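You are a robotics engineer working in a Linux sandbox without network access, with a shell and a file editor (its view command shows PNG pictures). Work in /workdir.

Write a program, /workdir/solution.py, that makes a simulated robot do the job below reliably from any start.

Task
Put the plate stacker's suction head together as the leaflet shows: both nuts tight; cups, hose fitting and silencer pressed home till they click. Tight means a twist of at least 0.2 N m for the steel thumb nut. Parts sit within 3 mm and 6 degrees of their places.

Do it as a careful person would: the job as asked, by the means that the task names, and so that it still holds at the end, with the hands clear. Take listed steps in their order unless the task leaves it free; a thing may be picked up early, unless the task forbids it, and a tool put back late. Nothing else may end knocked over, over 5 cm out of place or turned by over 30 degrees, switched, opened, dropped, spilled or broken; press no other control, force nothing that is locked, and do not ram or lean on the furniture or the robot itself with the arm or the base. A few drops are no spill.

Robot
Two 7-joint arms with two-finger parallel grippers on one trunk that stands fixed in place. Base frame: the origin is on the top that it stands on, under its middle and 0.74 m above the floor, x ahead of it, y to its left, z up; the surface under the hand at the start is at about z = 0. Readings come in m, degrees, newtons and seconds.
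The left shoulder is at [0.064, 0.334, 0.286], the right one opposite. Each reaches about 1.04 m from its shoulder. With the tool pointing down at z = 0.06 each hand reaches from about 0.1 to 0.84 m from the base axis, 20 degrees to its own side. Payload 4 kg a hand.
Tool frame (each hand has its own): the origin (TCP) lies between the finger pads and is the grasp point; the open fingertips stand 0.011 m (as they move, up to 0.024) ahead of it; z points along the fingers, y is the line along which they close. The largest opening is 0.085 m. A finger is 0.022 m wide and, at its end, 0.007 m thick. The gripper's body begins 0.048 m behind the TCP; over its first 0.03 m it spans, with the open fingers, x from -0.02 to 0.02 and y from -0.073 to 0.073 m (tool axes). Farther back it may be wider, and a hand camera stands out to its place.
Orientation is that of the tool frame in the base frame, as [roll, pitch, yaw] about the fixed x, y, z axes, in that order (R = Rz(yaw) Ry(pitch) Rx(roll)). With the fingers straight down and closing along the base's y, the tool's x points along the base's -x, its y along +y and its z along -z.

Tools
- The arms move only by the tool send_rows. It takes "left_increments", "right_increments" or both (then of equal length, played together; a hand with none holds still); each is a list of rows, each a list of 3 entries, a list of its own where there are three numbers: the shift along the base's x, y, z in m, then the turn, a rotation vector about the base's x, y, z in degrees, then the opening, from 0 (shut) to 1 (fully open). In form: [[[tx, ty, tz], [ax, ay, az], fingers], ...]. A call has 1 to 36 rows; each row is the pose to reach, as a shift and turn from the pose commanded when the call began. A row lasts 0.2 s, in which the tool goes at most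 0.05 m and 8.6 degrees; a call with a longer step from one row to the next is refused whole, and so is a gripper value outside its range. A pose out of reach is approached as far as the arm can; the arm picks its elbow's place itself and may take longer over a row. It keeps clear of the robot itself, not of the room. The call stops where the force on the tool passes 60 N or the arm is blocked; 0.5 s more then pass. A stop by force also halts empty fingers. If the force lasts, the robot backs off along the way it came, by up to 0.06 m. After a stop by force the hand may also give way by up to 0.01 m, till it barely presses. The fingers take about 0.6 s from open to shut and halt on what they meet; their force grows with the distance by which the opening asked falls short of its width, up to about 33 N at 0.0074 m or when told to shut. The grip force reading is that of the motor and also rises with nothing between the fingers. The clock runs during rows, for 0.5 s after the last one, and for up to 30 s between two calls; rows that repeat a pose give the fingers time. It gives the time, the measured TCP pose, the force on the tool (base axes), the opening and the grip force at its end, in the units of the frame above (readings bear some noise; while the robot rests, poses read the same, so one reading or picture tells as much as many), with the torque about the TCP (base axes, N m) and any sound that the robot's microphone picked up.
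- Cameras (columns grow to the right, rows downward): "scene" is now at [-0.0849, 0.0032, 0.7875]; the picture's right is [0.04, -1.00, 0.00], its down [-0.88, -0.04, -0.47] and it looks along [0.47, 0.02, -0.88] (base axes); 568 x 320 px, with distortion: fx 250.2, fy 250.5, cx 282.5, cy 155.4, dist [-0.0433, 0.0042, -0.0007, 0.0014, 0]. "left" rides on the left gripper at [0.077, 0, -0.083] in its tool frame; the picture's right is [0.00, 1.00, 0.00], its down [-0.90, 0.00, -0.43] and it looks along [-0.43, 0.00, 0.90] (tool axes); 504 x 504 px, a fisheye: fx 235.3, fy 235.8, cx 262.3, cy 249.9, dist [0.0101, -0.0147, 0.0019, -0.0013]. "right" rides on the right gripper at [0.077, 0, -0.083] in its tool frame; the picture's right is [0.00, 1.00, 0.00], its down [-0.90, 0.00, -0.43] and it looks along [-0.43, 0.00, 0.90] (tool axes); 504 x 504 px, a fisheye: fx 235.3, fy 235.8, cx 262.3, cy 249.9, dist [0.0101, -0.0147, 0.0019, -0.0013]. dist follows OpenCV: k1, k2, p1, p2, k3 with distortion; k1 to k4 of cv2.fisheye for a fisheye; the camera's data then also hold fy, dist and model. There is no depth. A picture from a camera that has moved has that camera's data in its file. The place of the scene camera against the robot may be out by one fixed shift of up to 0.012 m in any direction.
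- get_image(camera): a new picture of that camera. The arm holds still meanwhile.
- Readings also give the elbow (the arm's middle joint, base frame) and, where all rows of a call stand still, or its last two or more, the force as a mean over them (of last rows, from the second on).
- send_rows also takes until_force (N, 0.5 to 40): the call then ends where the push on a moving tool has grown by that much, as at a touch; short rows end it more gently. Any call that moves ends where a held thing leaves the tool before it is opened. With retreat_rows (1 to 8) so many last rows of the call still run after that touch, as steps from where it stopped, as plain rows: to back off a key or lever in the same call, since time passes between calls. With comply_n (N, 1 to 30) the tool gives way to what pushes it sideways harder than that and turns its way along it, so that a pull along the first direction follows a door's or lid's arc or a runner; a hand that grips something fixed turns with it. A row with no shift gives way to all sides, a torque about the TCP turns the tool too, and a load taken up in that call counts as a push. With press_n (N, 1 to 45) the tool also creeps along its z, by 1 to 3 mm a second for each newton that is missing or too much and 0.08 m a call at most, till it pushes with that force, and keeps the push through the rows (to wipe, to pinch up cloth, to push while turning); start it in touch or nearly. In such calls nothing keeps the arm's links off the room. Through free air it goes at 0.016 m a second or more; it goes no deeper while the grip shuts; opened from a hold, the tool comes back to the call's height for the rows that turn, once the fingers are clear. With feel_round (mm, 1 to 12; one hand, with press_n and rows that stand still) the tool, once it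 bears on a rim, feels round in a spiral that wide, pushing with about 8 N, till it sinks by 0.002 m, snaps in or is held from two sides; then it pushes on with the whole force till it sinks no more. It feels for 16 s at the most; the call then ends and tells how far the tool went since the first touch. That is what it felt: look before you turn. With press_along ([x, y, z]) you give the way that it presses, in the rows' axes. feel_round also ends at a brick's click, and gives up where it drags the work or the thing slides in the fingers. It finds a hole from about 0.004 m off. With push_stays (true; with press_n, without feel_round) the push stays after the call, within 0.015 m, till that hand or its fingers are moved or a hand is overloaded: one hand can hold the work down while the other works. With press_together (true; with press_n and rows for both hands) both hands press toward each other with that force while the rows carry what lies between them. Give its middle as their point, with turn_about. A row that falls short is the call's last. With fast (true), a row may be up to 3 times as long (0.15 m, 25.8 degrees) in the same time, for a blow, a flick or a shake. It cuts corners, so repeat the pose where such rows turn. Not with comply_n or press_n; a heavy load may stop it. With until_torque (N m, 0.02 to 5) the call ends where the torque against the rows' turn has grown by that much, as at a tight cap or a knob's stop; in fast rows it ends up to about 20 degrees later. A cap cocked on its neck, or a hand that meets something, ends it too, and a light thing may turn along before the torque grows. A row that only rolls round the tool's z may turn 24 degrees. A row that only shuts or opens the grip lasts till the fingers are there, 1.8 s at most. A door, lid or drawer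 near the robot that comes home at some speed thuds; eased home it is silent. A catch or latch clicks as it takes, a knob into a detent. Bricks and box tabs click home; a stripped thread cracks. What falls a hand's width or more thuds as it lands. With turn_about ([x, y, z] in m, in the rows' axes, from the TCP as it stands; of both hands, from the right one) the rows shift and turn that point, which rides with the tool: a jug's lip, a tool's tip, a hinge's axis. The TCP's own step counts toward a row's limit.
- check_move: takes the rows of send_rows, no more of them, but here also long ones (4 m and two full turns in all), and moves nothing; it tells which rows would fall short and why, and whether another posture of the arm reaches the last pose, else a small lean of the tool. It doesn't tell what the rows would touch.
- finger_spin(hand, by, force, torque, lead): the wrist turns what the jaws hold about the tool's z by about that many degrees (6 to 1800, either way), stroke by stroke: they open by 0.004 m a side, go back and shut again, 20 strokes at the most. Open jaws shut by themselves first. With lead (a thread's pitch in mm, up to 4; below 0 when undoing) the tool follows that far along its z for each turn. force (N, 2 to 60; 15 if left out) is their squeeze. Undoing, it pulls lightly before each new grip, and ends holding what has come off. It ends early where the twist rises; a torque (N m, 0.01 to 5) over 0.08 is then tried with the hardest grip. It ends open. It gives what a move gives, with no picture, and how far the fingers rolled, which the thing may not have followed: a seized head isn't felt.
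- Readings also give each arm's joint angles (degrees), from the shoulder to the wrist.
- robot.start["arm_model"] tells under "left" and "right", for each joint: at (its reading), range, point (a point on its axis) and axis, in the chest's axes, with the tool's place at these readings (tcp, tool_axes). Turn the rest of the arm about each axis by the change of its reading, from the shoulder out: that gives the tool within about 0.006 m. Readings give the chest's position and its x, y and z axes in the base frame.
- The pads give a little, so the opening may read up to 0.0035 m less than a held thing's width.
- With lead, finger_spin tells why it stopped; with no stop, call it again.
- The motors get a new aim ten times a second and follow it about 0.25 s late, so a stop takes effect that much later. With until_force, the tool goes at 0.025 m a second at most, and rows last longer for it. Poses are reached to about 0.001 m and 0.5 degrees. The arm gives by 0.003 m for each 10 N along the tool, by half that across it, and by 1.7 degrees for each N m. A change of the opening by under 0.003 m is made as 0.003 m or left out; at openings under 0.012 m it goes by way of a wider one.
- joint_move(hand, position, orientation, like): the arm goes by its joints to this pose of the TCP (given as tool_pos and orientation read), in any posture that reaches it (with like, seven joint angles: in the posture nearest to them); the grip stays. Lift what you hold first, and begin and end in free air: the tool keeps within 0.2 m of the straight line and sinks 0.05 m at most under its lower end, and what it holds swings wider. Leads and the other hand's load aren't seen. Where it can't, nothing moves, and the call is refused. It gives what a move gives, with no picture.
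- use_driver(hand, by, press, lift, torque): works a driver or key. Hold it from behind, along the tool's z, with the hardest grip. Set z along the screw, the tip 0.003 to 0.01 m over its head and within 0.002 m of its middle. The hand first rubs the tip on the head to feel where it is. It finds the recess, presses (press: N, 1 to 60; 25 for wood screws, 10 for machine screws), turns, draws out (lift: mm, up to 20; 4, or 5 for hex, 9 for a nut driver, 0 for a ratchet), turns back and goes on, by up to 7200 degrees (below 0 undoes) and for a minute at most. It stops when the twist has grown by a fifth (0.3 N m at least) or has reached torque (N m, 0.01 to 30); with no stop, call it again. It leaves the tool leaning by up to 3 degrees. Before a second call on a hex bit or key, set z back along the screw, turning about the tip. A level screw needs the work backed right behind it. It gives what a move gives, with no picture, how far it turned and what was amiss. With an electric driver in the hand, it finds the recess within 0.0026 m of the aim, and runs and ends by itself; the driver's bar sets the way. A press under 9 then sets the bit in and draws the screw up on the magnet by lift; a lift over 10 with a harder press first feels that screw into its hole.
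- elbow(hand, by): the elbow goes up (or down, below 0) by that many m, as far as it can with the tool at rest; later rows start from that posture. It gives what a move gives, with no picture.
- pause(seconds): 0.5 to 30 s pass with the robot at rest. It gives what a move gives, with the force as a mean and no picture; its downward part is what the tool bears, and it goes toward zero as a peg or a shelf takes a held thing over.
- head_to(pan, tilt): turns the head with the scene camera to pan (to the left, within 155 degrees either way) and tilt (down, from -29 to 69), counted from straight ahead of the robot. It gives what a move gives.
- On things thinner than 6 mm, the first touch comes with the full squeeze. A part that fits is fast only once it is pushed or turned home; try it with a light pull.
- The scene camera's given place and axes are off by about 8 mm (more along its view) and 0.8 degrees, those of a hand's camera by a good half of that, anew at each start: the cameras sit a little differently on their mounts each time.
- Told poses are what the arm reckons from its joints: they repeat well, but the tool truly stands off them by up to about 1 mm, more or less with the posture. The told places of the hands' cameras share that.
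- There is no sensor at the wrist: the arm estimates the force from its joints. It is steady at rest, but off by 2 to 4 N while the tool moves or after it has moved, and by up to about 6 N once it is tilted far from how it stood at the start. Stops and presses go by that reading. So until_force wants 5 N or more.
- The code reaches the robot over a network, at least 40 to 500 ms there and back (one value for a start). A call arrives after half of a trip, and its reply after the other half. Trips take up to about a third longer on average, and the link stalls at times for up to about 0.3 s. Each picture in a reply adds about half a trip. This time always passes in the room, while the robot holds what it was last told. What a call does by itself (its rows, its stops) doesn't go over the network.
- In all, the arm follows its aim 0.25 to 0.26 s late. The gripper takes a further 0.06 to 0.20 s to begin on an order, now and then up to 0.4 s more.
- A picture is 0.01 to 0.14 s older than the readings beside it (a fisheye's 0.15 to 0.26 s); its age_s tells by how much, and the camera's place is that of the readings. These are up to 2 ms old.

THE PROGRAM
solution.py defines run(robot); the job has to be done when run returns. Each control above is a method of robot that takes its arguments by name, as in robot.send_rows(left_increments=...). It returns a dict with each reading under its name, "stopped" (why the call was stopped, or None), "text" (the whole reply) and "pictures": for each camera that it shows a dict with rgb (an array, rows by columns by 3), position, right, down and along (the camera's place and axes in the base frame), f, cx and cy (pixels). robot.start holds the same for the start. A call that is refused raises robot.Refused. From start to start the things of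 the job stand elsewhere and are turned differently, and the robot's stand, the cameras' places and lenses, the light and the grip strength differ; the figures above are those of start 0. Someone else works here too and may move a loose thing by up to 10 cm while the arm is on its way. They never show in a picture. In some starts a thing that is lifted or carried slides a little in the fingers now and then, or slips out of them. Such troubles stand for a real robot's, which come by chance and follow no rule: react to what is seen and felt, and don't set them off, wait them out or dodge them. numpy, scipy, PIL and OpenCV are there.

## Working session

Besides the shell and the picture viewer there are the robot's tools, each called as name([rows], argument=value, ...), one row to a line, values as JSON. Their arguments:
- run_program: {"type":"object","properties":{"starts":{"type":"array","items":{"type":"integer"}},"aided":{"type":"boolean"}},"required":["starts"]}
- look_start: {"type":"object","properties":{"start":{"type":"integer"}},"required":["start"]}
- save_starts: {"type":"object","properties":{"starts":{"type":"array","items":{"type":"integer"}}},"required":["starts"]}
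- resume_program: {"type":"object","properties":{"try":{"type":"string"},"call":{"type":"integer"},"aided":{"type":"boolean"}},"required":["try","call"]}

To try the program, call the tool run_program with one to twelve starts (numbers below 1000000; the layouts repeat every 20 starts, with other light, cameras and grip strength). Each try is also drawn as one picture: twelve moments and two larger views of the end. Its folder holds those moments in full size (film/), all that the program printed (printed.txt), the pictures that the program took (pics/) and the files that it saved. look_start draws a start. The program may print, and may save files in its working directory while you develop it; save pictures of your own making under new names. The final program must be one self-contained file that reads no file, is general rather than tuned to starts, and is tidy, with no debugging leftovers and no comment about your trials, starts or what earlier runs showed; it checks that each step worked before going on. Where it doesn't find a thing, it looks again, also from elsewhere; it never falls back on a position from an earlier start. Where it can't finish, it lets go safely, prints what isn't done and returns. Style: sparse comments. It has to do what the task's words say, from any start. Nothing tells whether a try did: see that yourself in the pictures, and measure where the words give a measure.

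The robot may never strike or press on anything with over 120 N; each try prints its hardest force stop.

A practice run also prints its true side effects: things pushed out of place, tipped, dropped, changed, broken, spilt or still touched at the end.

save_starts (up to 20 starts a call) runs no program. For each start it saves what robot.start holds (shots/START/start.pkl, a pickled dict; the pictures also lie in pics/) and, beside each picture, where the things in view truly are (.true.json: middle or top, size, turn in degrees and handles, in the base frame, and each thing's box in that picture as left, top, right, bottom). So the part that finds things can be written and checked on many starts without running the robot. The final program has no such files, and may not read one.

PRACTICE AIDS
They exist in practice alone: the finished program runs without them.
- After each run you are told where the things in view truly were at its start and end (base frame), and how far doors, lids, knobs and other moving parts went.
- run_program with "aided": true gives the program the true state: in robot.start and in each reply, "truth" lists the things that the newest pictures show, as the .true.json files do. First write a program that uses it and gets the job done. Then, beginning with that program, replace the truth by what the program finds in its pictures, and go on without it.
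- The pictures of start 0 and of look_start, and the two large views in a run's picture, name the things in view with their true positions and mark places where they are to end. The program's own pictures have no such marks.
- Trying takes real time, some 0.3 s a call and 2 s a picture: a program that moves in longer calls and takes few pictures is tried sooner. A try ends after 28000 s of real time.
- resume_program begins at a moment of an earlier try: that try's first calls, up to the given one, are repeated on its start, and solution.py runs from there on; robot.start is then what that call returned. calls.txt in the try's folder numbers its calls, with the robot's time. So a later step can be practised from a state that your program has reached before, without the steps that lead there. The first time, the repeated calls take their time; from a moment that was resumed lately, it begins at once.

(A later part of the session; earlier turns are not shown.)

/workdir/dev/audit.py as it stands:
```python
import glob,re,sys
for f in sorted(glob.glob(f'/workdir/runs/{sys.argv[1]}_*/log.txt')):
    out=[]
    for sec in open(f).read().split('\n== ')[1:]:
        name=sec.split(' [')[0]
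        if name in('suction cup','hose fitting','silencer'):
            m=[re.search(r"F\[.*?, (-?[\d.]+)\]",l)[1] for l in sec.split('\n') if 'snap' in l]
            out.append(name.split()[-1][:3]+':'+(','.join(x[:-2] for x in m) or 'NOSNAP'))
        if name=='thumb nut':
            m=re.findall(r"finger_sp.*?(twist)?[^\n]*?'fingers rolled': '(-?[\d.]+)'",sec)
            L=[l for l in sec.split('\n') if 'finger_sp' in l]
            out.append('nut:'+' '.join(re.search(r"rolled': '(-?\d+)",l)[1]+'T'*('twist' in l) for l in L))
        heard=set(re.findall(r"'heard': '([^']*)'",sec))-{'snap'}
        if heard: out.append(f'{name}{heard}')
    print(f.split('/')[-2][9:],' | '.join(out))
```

run_program(starts=[500,502,503,504,506,508,510,512,513,514,516,517], aided=true)

```text
start 500: the program ran to its end; ended at 2303 s after 835 calls; force stops 0; side effects: none; picture: runs/026_start500/film.png
truly, at the start (base frame, m): guide bush middle [0.324, 0.254, 0.009], turned -140.0 degrees; plunger stem middle [0.294, 0.203, 0.039], turned -90.0 degrees; guide bush middle [0.381, -0.035, 0.016], turned 134.0 degrees; plunger stem middle [0.294, 0.161, 0.039], turned -90.0 degrees; guide bush middle [0.137, 0.033, 0.016], turned 156.0 degrees; plunger stem middle [0.294, 0.119, 0.039], turned -90.0 degrees; guide bush middle [0.277, 0.3, 0.016], turned -57.0 degrees; plunger stem middle [0.294, 0.077, 0.039], turned -90.0 degrees; dust filter middle [0.406, -0.159, 0.019], turned 51.0 degrees; keeper plate middle [0.39, 0.12, 0.015], turned -90.0 degrees; suction cup middle [0.248, -0.357, 0.031], turned -90.0 degrees; suction cup middle [0.248, -0.399, 0.031], turned -90.0 degrees; suction cup middle [0.248, -0.441, 0.031], turned -90.0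 degrees; suction cup middle [0.248, -0.483, 0.031], turned -90.0 degrees; steel thumb nut middle [0.402, -0.34, 0.008], turned -108.0 degrees; hose fitting middle [0.406, -0.256, 0.008], turned -123.0 degrees
truly, at the end (base frame, m): guide bush middle [0.273, -0.104, 0.045], turned -82.0 degrees; plunger stem middle [0.273, -0.175, 0.068], turned -105.0 degrees; plunger stem middle [0.273, -0.104, 0.068], turned 91.0 degrees; plunger stem middle [0.307, -0.176, 0.068], turned -150.0 degrees; guide bush middle [0.273, -0.176, 0.045], turned -85.0 degrees; keeper plate middle [0.29, -0.139, 0.069], turned -91.0 degrees; suction cup middle [0.307, -0.104, 0.102], turned -135.0 degrees; suction cup middle [0.307, -0.176, 0.102], turned 150.0 degrees; suction cup middle [0.273, -0.104, 0.102], turned -150.0 degrees; suction cup middle [0.273, -0.175, 0.102], turned 15.0 degrees; steel thumb nut middle [0.29, -0.218, 0.08], turned -112.0 degrees; steel thumb nut middle [0.29, -0.062, 0.08], turned -94.0 degrees; hose fitting middle [0.29, -0.021, 0.058], turned -127.0 degrees; silencer middle [0.29, -0.259, 0.062], turned 76.0 degrees
hose fitting: it slipped out of the fingers
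The suction head is assembled. | t 2302 calls 834 real 1910 cpu 278
lost None

start 502: the program ran to its end; ended at 2392 s after 873 calls; force stops 0; side effects: sh silencer on the floor; picture: runs/026_start502/film.png
truly, at the start (base frame, m): guide bush middle [0.337, 0.045, 0.024], turned -88.0 degrees; plunger stem middle [0.294, 0.403, 0.039], turned -90.0 degrees; guide bush middle [0.381, 0.147, 0.016], turned -7.0 degrees; plunger stem middle [0.294, 0.361, 0.039], turned -90.0 degrees; guide bush middle [0.072, 0.227, 0.016], turned 50.0 degrees; plunger stem middle [0.294, 0.319, 0.039], turned -90.0 degrees; guide bush middle [0.181, 0.236, 0.016], turned 77.0 degrees; plunger stem middle [0.294, 0.277, 0.039], turned -90.0 degrees; dust filter middle [0.144, -0.224, 0.019], turned 153.0 degrees; keeper plate middle [0.39, 0.32, 0.015], turned -90.0 degrees; suction cup middle [0.248, -0.157, 0.031], turned -90.0 degrees; suction cup middle [0.248, -0.199, 0.031], turned -90.0 degrees; suction cup middle [0.248, -0.241, 0.031], turned -90.0 degrees; suction cup middle [0.264, -0.284, 0.031], turned -91.0 degrees; steel thumb nut middle [0.444, -0.254, 0.008], turned -159.0 degrees; steel thumb nut middle [0.09, -0.234, 0.008], turned 47.0 degrees
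truly, at the end (base frame, m): plunger stem middle [0.273, 0.023, 0.068], turned -105.0 degrees; plunger stem middle [0.273, 0.096, 0.068], turned -105.0 degrees; guide bush middle [0.273, 0.096, 0.045], turned 52.0 degrees; plunger stem middle [0.307, 0.096, 0.068], turned -136.0 degrees; keeper plate middle [0.29, 0.06, 0.069], turned -90.0 degrees; suction cup middle [0.307, 0.096, 0.102], turned -75.0 degrees; suction cup middle [0.307, 0.024, 0.102], turned -45.0 degrees; suction cup middle [0.273, 0.096, 0.102], turned 0.0 degrees; suction cup middle [0.273, 0.023, 0.102], turned -15.0 degrees; steel thumb nut middle [0.29, -0.018, 0.08], turned 99.0 degrees; steel thumb nut middle [0.29, 0.138, 0.08], turned -64.0 degrees; hose fitting middle [0.29, 0.179, 0.058], turned 51.0 degrees
silencer: it slipped out of the fingers
The suction head is assembled. | t 2392 calls 871 real 2005 cpu 258
lost ['silencer']

start 503: the program ran to its end; ended at 2012 s after 798 calls; force stops 0; side effects: none; picture: runs/026_start503/film.png
truly, at the start (base frame, m): guide bush middle [0.153, 0.022, 0.016], turned -80.0 degrees; plunger stem middle [0.294, 0.203, 0.039], turned -90.0 degrees; guide bush middle [0.168, -0.078, 0.016], turned 171.0 degrees; plunger stem middle [0.294, 0.161, 0.039], turned -90.0 degrees; guide bush middle [0.433, -0.036, 0.016], turned 55.0 degrees; plunger stem middle [0.294, 0.119, 0.039], turned -90.0 degrees; guide bush middle [0.337, -0.016, 0.024], turned 82.0 degrees; plunger stem middle [0.294, 0.077, 0.039], turned -90.0 degrees; dust filter middle [0.167, -0.195, 0.019], turned 36.0 degrees; keeper plate middle [0.39, 0.12, 0.015], turned -90.0 degrees; suction cup middle [0.248, -0.357, 0.031], turned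 -90.0 degrees; suction cup middle [0.248, -0.399, 0.031], turned -90.0 degrees; suction cup middle [0.248, -0.441, 0.031], turned -90.0 degrees; suction cup middle [0.248, -0.483, 0.031], turned -90.0 degrees; steel thumb nut middle [0.462, -0.102, 0.008], turned 102.0 degrees; steel thumb nut middle [0.361, -0.405, 0.008], turned 124.0 degrees
truly, at the end (base frame, m): plunger stem middle [0.308, -0.177, 0.068], turned -75.0 degrees; plunger stem middle [0.273, -0.176, 0.068], turned 175.0 degrees; keeper plate middle [0.29, -0.14, 0.069], turned -90.0 degrees; suction cup middle [0.307, -0.105, 0.102], turned -60.0 degrees; suction cup middle [0.308, -0.177, 0.102], turned -90.0 degrees; suction cup middle [0.273, -0.104, 0.102], turned 135.0 degrees; suction cup middle [0.273, -0.176, 0.102], turned -15.0 degrees; steel thumb nut middle [0.29, -0.062, 0.08], turned 47.0 degrees; steel thumb nut middle [0.29, -0.218, 0.08], turned 102.0 degrees; hose fitting middle [0.29, -0.021, 0.058], turned 97.0 degrees; silencer middle [0.29, -0.259, 0.062], turned -30.0 degrees
silencer: it slipped out of the fingers
The suction head is assembled. | t 2012 calls 797 real 1803 cpu 247
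lost None

start 504: the program ran to its end; ended at 2649 s after 1101 calls; force stops 0; side effects: none; picture: runs/026_start504/film.png
truly, at the start (base frame, m): guide bush middle [0.304, 0.217, 0.013], turned -135.0 degrees; plunger stem middle [0.294, 0.403, 0.039], turned -90.0 degrees; guide bush middle [0.174, 0.126, 0.016], turned -122.0 degrees; plunger stem middle [0.294, 0.361, 0.039], turned -90.0 degrees; guide bush middle [0.39, 0.161, 0.016], turned 34.0 degrees; plunger stem middle [0.294, 0.319, 0.039], turned -90.0 degrees; guide bush middle [0.39, 0.485, 0.016], turned -122.0 degrees; plunger stem middle [0.294, 0.277, 0.039], turned -90.0 degrees; dust filter middle [0.356, -0.126, 0.019], turned 102.0 degrees; keeper plate middle [0.39, 0.32, 0.015], turned -90.0 degrees; suction cup middle [0.248, -0.157, 0.031], turned -90.0 degrees; suction cup middle [0.248, -0.199, 0.031], turned -90.0 degrees; suction cup middle [0.248, -0.241, 0.031], turned -90.0 degrees; suction cup middle [0.248, -0.283, 0.031], turned -90.0 degrees; steel thumb nut middle [0.497, -0.232, 0.008], turned -168.0 degrees; steel thumb nut middle [0.184, -0.004, 0.008], turned -33.0 degrees
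truly, at the end (base frame, m): guide bush middle [0.273, 0.096, 0.045], turned -67.0 degrees; plunger stem middle [0.273, 0.096, 0.068], turned -90.0 degrees; plunger stem middle [0.273, 0.024, 0.068], turned 0.0 degrees; guide bush middle [0.273, 0.024, 0.045], turned -179.0 degrees; keeper plate middle [0.29, 0.06, 0.069], turned 90.0 degrees; suction cup middle [0.273, 0.096, 0.102], turned 135.0 degrees; suction cup middle [0.307, 0.096, 0.102], turned -90.0 degrees; suction cup middle [0.307, 0.024, 0.102], turned -105.0 degrees; suction cup middle [0.273, 0.024, 0.102], turned -90.0 degrees; steel thumb nut middle [0.29, 0.138, 0.08], turned 161.0 degrees; steel thumb nut middle [0.29, -0.018, 0.08], turned -77.0 degrees; hose fitting middle [0.29, 0.179, 0.058], turned 67.0 degrees; silencer middle [0.29, -0.059, 0.062], turned -105.0 degrees
suction cup: it slipped out of the fingers
The suction head is assembled. | t 2649 calls 1097 real 2259 cpu 433
lost None

start 506: the program ran to its end; ended at 2834 s after 954 calls; force stops 0; side effects: none; picture: runs/026_start506/film.png
truly, at the start (base frame, m): guide bush middle [0.283, 0.258, 0.016], turned -139.0 degrees; plunger stem middle [0.244, 0.353, 0.039], turned -90.0 degrees; guide bush middle [0.118, 0.25, 0.016], turned 117.0 degrees; plunger stem middle [0.244, 0.311, 0.039], turned -90.0 degrees; guide bush middle [0.093, 0.013, 0.016], turned 117.0 degrees; plunger stem middle [0.244, 0.269, 0.039], turned -90.0 degrees; guide bush middle [0.435, 0.202, 0.016], turned 124.0 degrees; plunger stem middle [0.244, 0.227, 0.039], turned -90.0 degrees; dust filter middle [0.358, -0.248, 0.019], turned -53.0 degrees; keeper plate middle [0.34, 0.27, 0.015], turned -90.0 degrees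; suction cup middle [0.198, -0.207, 0.031], turned -90.0 degrees; suction cup middle [0.198, -0.249, 0.031], turned -90.0 degrees; suction cup middle [0.198, -0.291, 0.031], turned -90.0 degrees; suction cup middle [0.198, -0.333, 0.031], turned -90.0 degrees; steel thumb nut middle [0.147, -0.386, 0.008], turned 85.0 degrees; steel thumb nut middle [0.381, -0.079, 0.008], turned 139.0 degrees
truly, at the end (base frame, m): keeper plate middle [0.239, 0.009, 0.069], turned -90.0 degrees; suction cup middle [0.258, 0.046, 0.102], turned -75.0 degrees; suction cup middle [0.257, -0.026, 0.102], turned 73.0 degrees; suction cup middle [0.224, 0.045, 0.102], turned -12.0 degrees; suction cup middle [0.223, -0.027, 0.102], turned -120.0 degrees; steel thumb nut middle [0.24, -0.068, 0.08], turned -18.0 degrees; steel thumb nut middle [0.24, 0.088, 0.08], turned -3.0 degrees; hose fitting middle [0.24, 0.129, 0.058], turned -113.0 degrees; silencer middle [0.24, -0.109, 0.062], turned -29.0 degrees
silencer: it slipped out of the fingers
The suction head is assembled. | t 2833 calls 945 real 2300 cpu 349
lost None

start 508: the program ran to its end; ended at 2278 s after 839 calls; force stops 0; side effects: none; picture: runs/026_start508/film.png
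truly, at the start (base frame, m): guide bush middle [0.039, 0.211, 0.016], turned 52.0 degrees; plunger stem middle [0.244, 0.353, 0.039], turned -90.0 degrees; guide bush middle [0.371, 0.088, 0.016], turned 144.0 degrees; plunger stem middle [0.244, 0.311, 0.039], turned -90.0 degrees; guide bush middle [0.13, 0.043, 0.016], turned 36.0 degrees; plunger stem middle [0.244, 0.269, 0.039], turned -90.0 degrees; guide bush middle [0.32, 0.058, 0.016], turned -145.0 degrees; plunger stem middle [0.244, 0.227, 0.039], turned -90.0 degrees; dust filter middle [0.331, -0.102, 0.019], turned 153.0 degrees; keeper plate middle [0.34, 0.27, 0.015], turned -90.0 degrees; suction cup middle [0.198, -0.207, 0.031], turned -90.0 degrees; suction cup middle [0.198, -0.249, 0.031], turned -90.0 degrees; suction cup middle [0.198, -0.291, 0.031], turned -90.0 degrees; suction cup middle [0.198, -0.333, 0.031], turned -90.0 degrees; steel thumb nut middle [0.479, -0.347, 0.008], turned -76.0 degrees; steel thumb nut middle [0.317, -0.266, 0.008], turned -156.0 degrees
truly, at the end (base frame, m): plunger stem middle [0.222, -0.025, 0.068], turned -45.0 degrees; plunger stem middle [0.223, 0.046, 0.068], turned -45.0 degrees; guide bush middle [0.257, -0.026, 0.045], turned 9.0 degrees; plunger stem middle [0.257, -0.027, 0.068], turned -59.0 degrees; guide bush middle [0.257, 0.046, 0.045], turned -144.0 degrees; plunger stem middle [0.257, 0.046, 0.068], turned -75.0 degrees; dust filter middle [0.241, 0.01, 0.047], turned 177.0 degrees; keeper plate middle [0.239, 0.01, 0.069], turned -90.0 degrees; suction cup middle [0.257, 0.046, 0.102], turned -105.0 degrees; suction cup middle [0.257, -0.027, 0.102], turned -105.0 degrees; suction cup middle [0.223, 0.046, 0.102], turned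 -135.0 degrees; suction cup middle [0.222, -0.025, 0.102], turned -120.0 degrees; steel thumb nut middle [0.24, -0.068, 0.08], turned 11.0 degrees; steel thumb nut middle [0.24, 0.088, 0.08], turned -109.0 degrees; hose fitting middle [0.24, 0.129, 0.058], turned -38.0 degrees; silencer middle [0.24, -0.109, 0.062], turned 120.0 degrees
silencer: it slipped out of the fingers
The suction head is assembled. | t 2278 calls 832 real 2005 cpu 273
lost None

start 510: the program ran to its end; ended at 2362 s after 920 calls; force stops 0; side effects: none; picture: runs/026_start510/film.png
truly, at the start (base frame, m): guide bush middle [0.038, 0.249, 0.016], turned -35.0 degrees; plunger stem middle [0.244, 0.253, 0.039], turned -90.0 degrees; guide bush middle [0.35, -0.007, 0.016], turned -96.0 degrees; plunger stem middle [0.244, 0.211, 0.039], turned -90.0 degrees; guide bush middle [0.433, 0.01, 0.016], turned -39.0 degrees; plunger stem middle [0.244, 0.169, 0.039], turned -90.0 degrees; guide bush middle [0.347, -0.059, 0.016], turned 100.0 degrees; plunger stem middle [0.244, 0.127, 0.039], turned -90.0 degrees; dust filter middle [0.435, -0.233, 0.019], turned -154.0 degrees; keeper plate middle [0.34, 0.17, 0.015], turned -90.0 degrees; suction cup middle [0.198, -0.307, 0.031], turned -90.0 degrees; suction cup middle [0.198, -0.349, 0.031], turned -90.0 degrees; suction cup middle [0.198, -0.391, 0.031], turned -90.0 degrees; suction cup middle [0.198, -0.433, 0.031], turned -90.0 degrees; steel thumb nut middle [0.102, -0.247, 0.008], turned -8.0 degrees; steel thumb nut middle [0.367, -0.12, 0.008], turned -133.0 degrees
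truly, at the end (base frame, m): guide bush middle [0.257, -0.126, 0.045], turned -50.0 degrees; plunger stem middle [0.257, -0.126, 0.068], turned -150.0 degrees; plunger stem middle [0.257, -0.054, 0.068], turned 15.0 degrees; keeper plate middle [0.239, -0.089, 0.069], turned -90.0 degrees; suction cup middle [0.257, -0.054, 0.102], turned -90.0 degrees; suction cup middle [0.257, -0.126, 0.102], turned -150.0 degrees; suction cup middle [0.223, -0.054, 0.102], turned -75.0 degrees; suction cup middle [0.223, -0.126, 0.102], turned -91.0 degrees; steel thumb nut middle [0.24, -0.168, 0.08], turned 9.0 degrees; steel thumb nut middle [0.24, -0.012, 0.08], turned 88.0 degrees; hose fitting middle [0.24, 0.029, 0.058], turned 67.0 degrees; silencer middle [0.24, -0.209, 0.062], turned 30.0 degrees; red bus bar middle [0.16, 0.93, 0.008], turned -90.0 degrees
hose fitting: it slipped out of the fingers
The suction head is assembled. | t 2362 calls 920 real 2118 cpu 332
lost None

start 512: the program ran to its end; ended at 2008 s after 749 calls; force stops 0; side effects: none; picture: runs/026_start512/film.png
truly, at the start (base frame, m): guide bush middle [0.167, 0.268, 0.016], turned -122.0 degrees; plunger stem middle [0.294, 0.303, 0.039], turned -90.0 degrees; guide bush middle [0.159, 0.165, 0.016], turned -128.0 degrees; plunger stem middle [0.294, 0.261, 0.039], turned -90.0 degrees; guide bush middle [0.447, 0.4, 0.016], turned 133.0 degrees; plunger stem middle [0.294, 0.219, 0.039], turned -90.0 degrees; guide bush middle [0.402, -0.002, 0.016], turned -91.0 degrees; plunger stem middle [0.294, 0.177, 0.039], turned -90.0 degrees; dust filter middle [0.195, -0.093, 0.019], turned -38.0 degrees; keeper plate middle [0.39, 0.22, 0.015], turned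 -90.0 degrees; suction cup middle [0.248, -0.257, 0.031], turned -90.0 degrees; suction cup middle [0.248, -0.299, 0.031], turned -90.0 degrees; suction cup middle [0.248, -0.341, 0.031], turned -90.0 degrees; suction cup middle [0.248, -0.383, 0.031], turned -90.0 degrees; steel thumb nut middle [0.383, -0.137, 0.008], turned 171.0 degrees; steel thumb nut middle [0.457, -0.222, 0.008], turned -39.0 degrees
truly, at the end (base frame, m): plunger stem middle [0.273, -0.077, 0.068], turned -105.0 degrees; guide bush middle [0.306, -0.076, 0.045], turned -158.0 degrees; plunger stem middle [0.273, -0.005, 0.068], turned -105.0 degrees; plunger stem middle [0.307, -0.076, 0.068], turned -90.0 degrees; guide bush middle [0.307, -0.004, 0.045], turned -82.0 degrees; plunger stem middle [0.307, -0.004, 0.068], turned -90.0 degrees; dust filter middle [0.29, -0.04, 0.047], turned 102.0 degrees; keeper plate middle [0.29, -0.04, 0.069], turned -90.0 degrees; suction cup middle [0.273, -0.077, 0.102], turned 120.0 degrees; suction cup middle [0.307, -0.004, 0.102], turned -15.0 degrees; suction cup middle [0.307, -0.076, 0.102], turned -135.0 degrees; suction cup middle [0.273, -0.005, 0.102], turned -92.0 degrees; steel thumb nut middle [0.29, 0.038, 0.08], turned -169.0 degrees; steel thumb nut middle [0.29, -0.118, 0.08], turned -66.0 degrees; hose fitting middle [0.29, 0.079, 0.058], turned 143.0 degrees; silencer middle [0.29, -0.159, 0.062], turned -60.0 degrees
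suction cup: it slipped out of the fingers
The suction head is assembled. | t 2008 calls 748 real 1672 cpu 204
lost None

start 513: the program ran to its end; ended at 1753 s after 647 calls; force stops 0; side effects: none; picture: runs/026_start513/film.png
truly, at the start (base frame, m): guide bush middle [0.486, 0.179, 0.016], turned -75.0 degrees; plunger stem middle [0.294, 0.303, 0.039], turned -90.0 degrees; guide bush middle [0.411, -0.094, 0.016], turned -79.0 degrees; plunger stem middle [0.294, 0.261, 0.039], turned -90.0 degrees; guide bush middle [0.321, 0.376, 0.016], turned 103.0 degrees; plunger stem middle [0.294, 0.219, 0.039], turned -90.0 degrees; guide bush middle [0.133, 0.258, 0.016], turned -148.0 degrees; plunger stem middle [0.294, 0.177, 0.039], turned -90.0 degrees; dust filter middle [0.333, -0.5, 0.019], turned 23.0 degrees; keeper plate middle [0.39, 0.22, 0.015], turned -90.0 degrees; suction cup middle [0.248, -0.257, 0.031], turned -90.0 degrees; suction cup middle [0.248, -0.299, 0.031], turned -90.0 degrees; suction cup middle [0.248, -0.341, 0.031], turned -90.0 degrees; suction cup middle [0.248, -0.383, 0.031], turned -90.0 degrees; steel thumb nut middle [0.195, -0.167, 0.008], turned -33.0 degrees; steel thumb nut middle [0.384, -0.221, 0.008], turned -112.0 degrees
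truly, at the end (base frame, m): plunger stem middle [0.272, -0.075, 0.068], turned -45.0 degrees; plunger stem middle [0.307, -0.077, 0.068], turned -165.0 degrees; keeper plate middle [0.29, -0.04, 0.069], turned -90.0 degrees; suction cup middle [0.307, -0.004, 0.102], turned -30.0 degrees; suction cup middle [0.307, -0.077, 0.102], turned -45.0 degrees; suction cup middle [0.273, -0.004, 0.102], turned -135.0 degrees; suction cup middle [0.272, -0.075, 0.102], turned -75.0 degrees; steel thumb nut middle [0.29, 0.038, 0.08], turned -65.0 degrees; steel thumb nut middle [0.29, -0.118, 0.08], turned -124.0 degrees; hose fitting middle [0.29, 0.079, 0.058], turned -172.0 degrees; silencer middle [0.29, -0.159, 0.062], turned -121.0 degrees
silencer: it slipped out of the fingers
The suction head is assembled. | t 1753 calls 647 real 1431 cpu 140
lost None

start 514: the program ran to its end; ended at 2354 s after 782 calls; force stops 0; side effects: none; picture: runs/026_start514/film.png
truly, at the start (base frame, m): guide bush middle [0.124, -0.096, 0.016], turned 55.0 degrees; plunger stem middle [0.294, 0.203, 0.039], turned -90.0 degrees; guide bush middle [0.185, -0.085, 0.016], turned 101.0 degrees; plunger stem middle [0.294, 0.161, 0.039], turned -90.0 degrees; guide bush middle [0.208, 0.319, 0.016], turned 106.0 degrees; plunger stem middle [0.294, 0.119, 0.039], turned -90.0 degrees; guide bush middle [0.446, 0.224, 0.016], turned -96.0 degrees; plunger stem middle [0.294, 0.077, 0.039], turned -90.0 degrees; dust filter middle [0.204, -0.416, 0.019], turned 51.0 degrees; keeper plate middle [0.39, 0.12, 0.015], turned -90.0 degrees; suction cup middle [0.248, -0.357, 0.031], turned -90.0 degrees; suction cup middle [0.248, -0.399, 0.031], turned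 -90.0 degrees; suction cup middle [0.248, -0.441, 0.031], turned -90.0 degrees; suction cup middle [0.248, -0.483, 0.031], turned -90.0 degrees; steel thumb nut middle [0.06, -0.469, 0.008], turned -89.0 degrees; steel thumb nut middle [0.417, -0.265, 0.008], turned 173.0 degrees
truly, at the end (base frame, m): plunger stem middle [0.274, -0.104, 0.068], turned -149.0 degrees; guide bush middle [0.273, -0.104, 0.045], turned -142.0 degrees; plunger stem middle [0.307, -0.104, 0.068], turned -131.0 degrees; dust filter middle [0.29, -0.141, 0.047], turned 13.0 degrees; keeper plate middle [0.29, -0.14, 0.069], turned -90.0 degrees; suction cup middle [0.307, -0.104, 0.102], turned -15.0 degrees; suction cup middle [0.307, -0.176, 0.102], turned 140.0 degrees; suction cup middle [0.274, -0.104, 0.102], turned 165.0 degrees; suction cup middle [0.273, -0.175, 0.102], turned -58.0 degrees; steel thumb nut middle [0.29, -0.218, 0.08], turned 0.0 degrees; steel thumb nut middle [0.29, -0.062, 0.08], turned -139.0 degrees; hose fitting middle [0.29, -0.021, 0.058], turned 68.0 degrees; silencer middle [0.29, -0.259, 0.062], turned -30.0 degrees; small positive plate middle [0.305, 0.828, 0.058], turned 90.0 degrees; red bus bar middle [0.21, 0.88, 0.008], turned -90.0 degrees; small positive plate middle [0.305, 0.864, 0.058], turned -90.0 degrees
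silencer: it slipped out of the fingers
The suction head is assembled. | t 2354 calls 779 real 1789 cpu 202
lost None

start 516: the program ran to its end; ended at 1831 s after 681 calls; force stops 0; side effects: none; picture: runs/026_start516/film.png
truly, at the start (base frame, m): guide bush middle [0.344, 0.343, 0.016], turned 1.0 degrees; plunger stem middle [0.294, 0.303, 0.039], turned -90.0 degrees; guide bush middle [0.098, 0.243, 0.016], turned 53.0 degrees; plunger stem middle [0.294, 0.261, 0.039], turned -90.0 degrees; guide bush middle [0.332, 0.21, 0.016], turned -4.0 degrees; plunger stem middle [0.294, 0.219, 0.039], turned -90.0 degrees; guide bush middle [0.123, -0.093, 0.016], turned -31.0 degrees; plunger stem middle [0.294, 0.177, 0.039], turned -90.0 degrees; dust filter middle [0.326, -0.336, 0.019], turned -74.0 degrees; keeper plate middle [0.39, 0.22, 0.015], turned -90.0 degrees; suction cup middle [0.248, -0.257, 0.031], turned -90.0 degrees; suction cup middle [0.248, -0.299, 0.031], turned -90.0 degrees; suction cup middle [0.248, -0.341, 0.031], turned -90.0 degrees; suction cup middle [0.248, -0.383, 0.031], turned -90.0 degrees; steel thumb nut middle [0.458, -0.211, 0.008], turned 164.0 degrees; steel thumb nut middle [0.198, -0.248, 0.008], turned -40.0 degrees
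truly, at the end (base frame, m): plunger stem middle [0.274, -0.076, 0.068], turned -45.0 degrees; plunger stem middle [0.273, -0.004, 0.068], turned -60.0 degrees; guide bush middle [0.308, -0.076, 0.045], turned -64.0 degrees; plunger stem middle [0.308, -0.076, 0.068], turned -75.0 degrees; guide bush middle [0.307, -0.004, 0.045], turned -75.0 degrees; plunger stem middle [0.307, -0.004, 0.068], turned -76.0 degrees; keeper plate middle [0.29, -0.04, 0.07], turned -91.0 degrees; suction cup middle [0.307, -0.004, 0.102], turned -105.0 degrees; suction cup middle [0.308, -0.076, 0.102], turned -104.0 degrees; suction cup middle [0.273, -0.004, 0.102], turned 0.0 degrees; suction cup middle [0.274, -0.076, 0.102], turned 150.0 degrees; steel thumb nut middle [0.29, 0.038, 0.08], turned -157.0 degrees; steel thumb nut middle [0.288, -0.204, 0.012], turned 45.0 degrees; hose fitting middle [0.29, 0.079, 0.058], turned 113.0 degrees; silencer middle [0.29, -0.159, 0.062], turned 39.0 degrees
hose fitting: it slipped out of the fingers
The suction head is assembled. | t 1831 calls 681 real 1381 cpu 145
lost ['thumb nut']

start 517: the program ran to its end; ended at 2016 s after 791 calls; force stops 0; side effects: none; picture: runs/026_start517/film.png
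truly, at the start (base frame, m): guide bush middle [0.176, 0.196, 0.016], turned -30.0 degrees; plunger stem middle [0.244, 0.453, 0.039], turned -90.0 degrees; guide bush middle [0.291, 0.082, 0.024], turned 105.0 degrees; plunger stem middle [0.244, 0.411, 0.039], turned -90.0 degrees; guide bush middle [0.131, -0.015, 0.016], turned 37.0 degrees; plunger stem middle [0.244, 0.369, 0.039], turned -90.0 degrees; guide bush middle [0.394, 0.106, 0.016], turned 131.0 degrees; plunger stem middle [0.244, 0.327, 0.039], turned -90.0 degrees; dust filter middle [0.33, 0.133, 0.019], turned -23.0 degrees; keeper plate middle [0.34, 0.37, 0.015], turned -90.0 degrees; suction cup middle [0.198, -0.107, 0.031], turned -90.0 degrees; suction cup middle [0.198, -0.149, 0.031], turned -90.0 degrees; suction cup middle [0.198, -0.191, 0.031], turned -90.0 degrees; suction cup middle [0.198, -0.233, 0.031], turned -90.0 degrees; steel thumb nut middle [0.42, 0.048, 0.008], turned -81.0 degrees; steel thumb nut middle [0.393, -0.292, 0.008], turned 105.0 degrees
truly, at the end (base frame, m): guide bush middle [0.257, 0.075, 0.045], turned -62.0 degrees; plunger stem middle [0.223, 0.074, 0.068], turned 167.0 degrees; guide bush middle [0.257, 0.146, 0.045], turned 120.0 degrees; plunger stem middle [0.256, 0.075, 0.068], turned -45.0 degrees; plunger stem middle [0.257, 0.146, 0.068], turned -43.0 degrees; keeper plate middle [0.24, 0.11, 0.069], turned -91.0 degrees; suction cup middle [0.257, 0.146, 0.102], turned -45.0 degrees; suction cup middle [0.256, 0.075, 0.102], turned -47.0 degrees; suction cup middle [0.223, 0.145, 0.102], turned 152.0 degrees; suction cup middle [0.223, 0.074, 0.102], turned 45.0 degrees; steel thumb nut middle [0.24, 0.188, 0.08], turned -88.0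 degrees; steel thumb nut middle [0.24, 0.032, 0.08], turned 169.0 degrees; hose fitting middle [0.24, 0.229, 0.058], turned -156.0 degrees; silencer middle [0.24, -0.009, 0.062], turned -89.0 degrees
silencer: it slipped out of the fingers
The suction head is assembled. | t 2016 calls 791 real 1902 cpu 277
lost None
```

```bash
cd /workdir; grep -c '## DROP' runs/026*/log.txt | cut -d: -f2 | tr '\n' ' '; echo; for s in 502 516; do echo "#### $s"; n=$(grep -n '## FAILED' runs/026_start$s/log.txt | head -1 | cut -d: -f1); head -$n runs/026_start$s/log.txt | tac | sed '/^==/q' | tac | grep -v ' pic \|send_rows  p.*[0-9] $' | cut -c1-170 | head -40; done; python dev/audit.py 026
```

```text
7 10 7 8 9 6 10 5 5 6 4 10 
#### 502
== silencer [0.0, -119.0, 39.5] cpu 222
   examined silencer [-82.9, -411.5, 7.8] -> ('silencer', [-83.0, -411.4, 7.9], 'tilt', 90, '') 
   plan left stage tilt 90 short 0.0 low 4.5 open 30 cost 1.3 onward 4.0 to [124.4, -222.4, 8.0] [0. 1. 0.]
   measured silencer [-83.2, -411.2, 8.3] tilt 89 share 0.74  
   plan left stage tilt 90 short 0.0 low 8.5 open 30 cost 0.6 onward 4.2 to [124.4, -222.4, 8.0] [0. 1. 0.]
  c813 t2255 l send_rows {'until_force': 10} p[-81.0, -409.5, 26.5] F[0.0, 2.0, 1.0] w30.1 
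## DROP silencer 0.2 [-28.2, -379.7, 76.7]
  c819 t2264 l send_rows  p[-28.3, -379.8, 76.8] F[1.0, 0.0, 0.0] w0.0 {'heard': 'thud'}
!! silencer: it slipped out of the fingers
  c820 t2266 l send_rows  p[-28.5, -379.8, 117.7] F[0.0, 1.0, -0.0] w0.0 {'heard': 'thud, thud, thud'}
   scanned [-28.3, -379.8, 0.0] []
   scanned [-28.3, -379.8, 0.0] []
   scanned [-0.9, -300.0, 0.0] []
   scanned [-1.5, -500.0, 0.0] []
   scanned [-140.9, -299.6, 0.0] []
   scanned [-141.5, -499.6, 0.0] []
   scanned [149.1, -300.4, 0.0] []
   scanned [148.5, -500.4, 0.0] []
   scanned [-0.3, -100.0, 0.0] []
   scanned [-300.9, -299.1, 0.0] []
   scanned [-301.5, -499.1, 0.0] []
   scanned [-140.3, -99.6, 0.0] []
   scanned [149.7, -100.4, 0.0] []
   scanned [299.1, -300.9, 0.0] []
   scanned [298.5, -500.9, 0.0] []
   scanned [-300.3, -99.1, 0.0] []
## FAILED silencer
#### 516
== thumb nut [0.0, -78.0, 80.0] cpu 60
   plan left seat tilt 0 short 0.0 low 4.5 open 39 cost 1.6
   measured thumb nut [-106.8, -269.1, 7.8] tilt 0 share 0.9  truth-belief [-0.0, -0.4, 0.2] tilt 0
   plan left seat tilt 0 short 0.0 low 4.5 open 39 cost 0.9
  c350 t1019 l send_rows {'until_force': 10} p[-106.5, -269.3, 28.3] F[0.0, 0.0, 1.0] w39.5 
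## DROP thumb nut 0.75 [-16.5, -133.0, 131.7]
!! thumb nut: it slipped out of the fingers
   shows False 0.06 [-0.1, 0.3, 0.0] truth-belief [-16.6, -55.5, -20.5] tilt 0
   shows False 0.04 [0.2, 0.3, -0.4] truth-belief [-16.6, -55.5, -24.0] tilt 0
   shows False 0.06 [0.3, -0.8, -0.2] truth-belief [-16.6, -55.5, -27.5] tilt 0
   scanned [-16.5, -132.6, 0.0] []
   scanned [-16.5, -132.6, 0.0] []
   examined thumb nut [4.2, -93.7, 64.5] -> None truth-belief [-21.0, -39.8, -4.5] tilt 0
   scanned [-0.2, -100.0, 0.0] []
   scanned [-140.2, -99.7, 0.0] []
   scanned [-0.6, -300.0, 0.0] []
   examined thumb nut [-50.1, -144.6, 12.5] -> None truth-belief [33.3, 11.1, 47.5] tilt 0
   scanned [149.8, -100.3, 0.0] []
   scanned [-140.6, -299.7, 0.0] []
   scanned [0.2, 100.0, 0.0] []
   scanned [149.4, -300.3, 0.0] []
   scanned [-139.8, 100.3, 0.0] []
   scanned [-300.2, -99.4, 0.0] []
   examined thumb nut [17.8, 81.3, 59.7] -> None truth-belief [-17.6, -3.8, 20.3] tilt 0
   scanned [150.2, 99.7, 0.0] []
   scanned [299.8, -100.6, 0.0] []
   scanned [-300.6, -299.4, 0.0] []
   scanned [299.4, -300.6, 0.0] []
   scanned [-299.8, 100.6, 0.0] []
## FAILED thumb nut
500 nut:720 720 720 11T 1T | nut:720 720 720 21T 1T | thumb nut{'thud'} | cup:18 | cup:17 | cup:19 | cup:16 | fit:23 | sil:20
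502 nut:720 720 720 45T 292T | nut:720 720 720 557 45T 133T | thumb nut{'thud'} | cup:18 | cup:17 | cup:18 | cup:19 | fit:24 | sil:NOSNAP | silencer{'thud, thud, thud', 'thud'}
503 keeper plate{'thud'} | nut:720 720 720 22T 1T | nut:720 720 720 11T 183T | cup:19 | cup:18 | cup:11 | cup:16 | fit:21 | sil:18
504 nut:720 720 720 55T 1T | nut:720 720 720 56T 1T | cup:17 | suction cup{'thud'} | cup:19 | cup:17 | cup:19 | fit:24 | sil:22
506 nut:720 720 720 11T 302T | nut:720 720 720 21T 254T | cup:18 | cup:15 | suction cup{'thud'} | cup:24 | cup:16 | fit:24 | sil:31
508 nut:720 720 720 43T 173T | nut:720 720 720 16T 406T | cup:17 | cup:16 | cup:18 | cup:18 | fit:23 | hose fitting{'thud'} | sil:21
510 keeper plate{'thud'} | nut:720 720 720 44T 1T | nut:720 720 720 1T 1T | thumb nut{'thud'} | cup:23 | cup:18 | suction cup{'thud'} | cup:25 | cup:17 | fit:22 | sil:21
512 nut:720 720 720 45T 1T | nut:720 720 720 2T 253T | cup:19 | cup:18 | cup:20 | cup:19 | fit:23 | sil:22
513 nut:720 720 720 342T 163T | thumb nut{'thud'} | nut:720 720 720 30T 173T | cup:10 | cup:18 | cup:18 | cup:18 | fit:24 | sil:22
514 nut:720 720 720 94T 375T | thumb nut{'thud'} | nut:720 720 720 21T 469 224T 333T | cup:19 | cup:19 | cup:19 | cup:18 | suction cup{'thud'} | fit:21 | sil:22
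516 nut:720 720 720 21T 240T | nut: | cup:16 | cup:18 | cup:19 | cup:18 | fit:24 | hose fitting{'thud'} | sil:23
517 nut:720 720 720 369 45T 268T | thumb nut{'thud'} | nut:720 720 720 55T 251T | cup:12 | cup:18 | cup:19 | cup:19 | fit:20 | sil:20
```

```bash
cd /workdir; ls; wc -l src/*.py; cat build.sh
```

```text
build.sh
dev
pics
runs
shots
solution.py
src
start0
    84 src/a_geometry.py
    82 src/b_kinematics.py
   162 src/c_shapes.py
   153 src/d_camera.py
    87 src/e1_station.py
   203 src/e2_parts.py
   375 src/e3_sight.py
    98 src/f_arm.py
   329 src/g_cell.py
   203 src/h_planner.py
   320 src/i_steps.py
  2096 total
#!/bin/bash
cd /workdir && cat src/*.py "$@" > solution.py && python -c "import solution"
```

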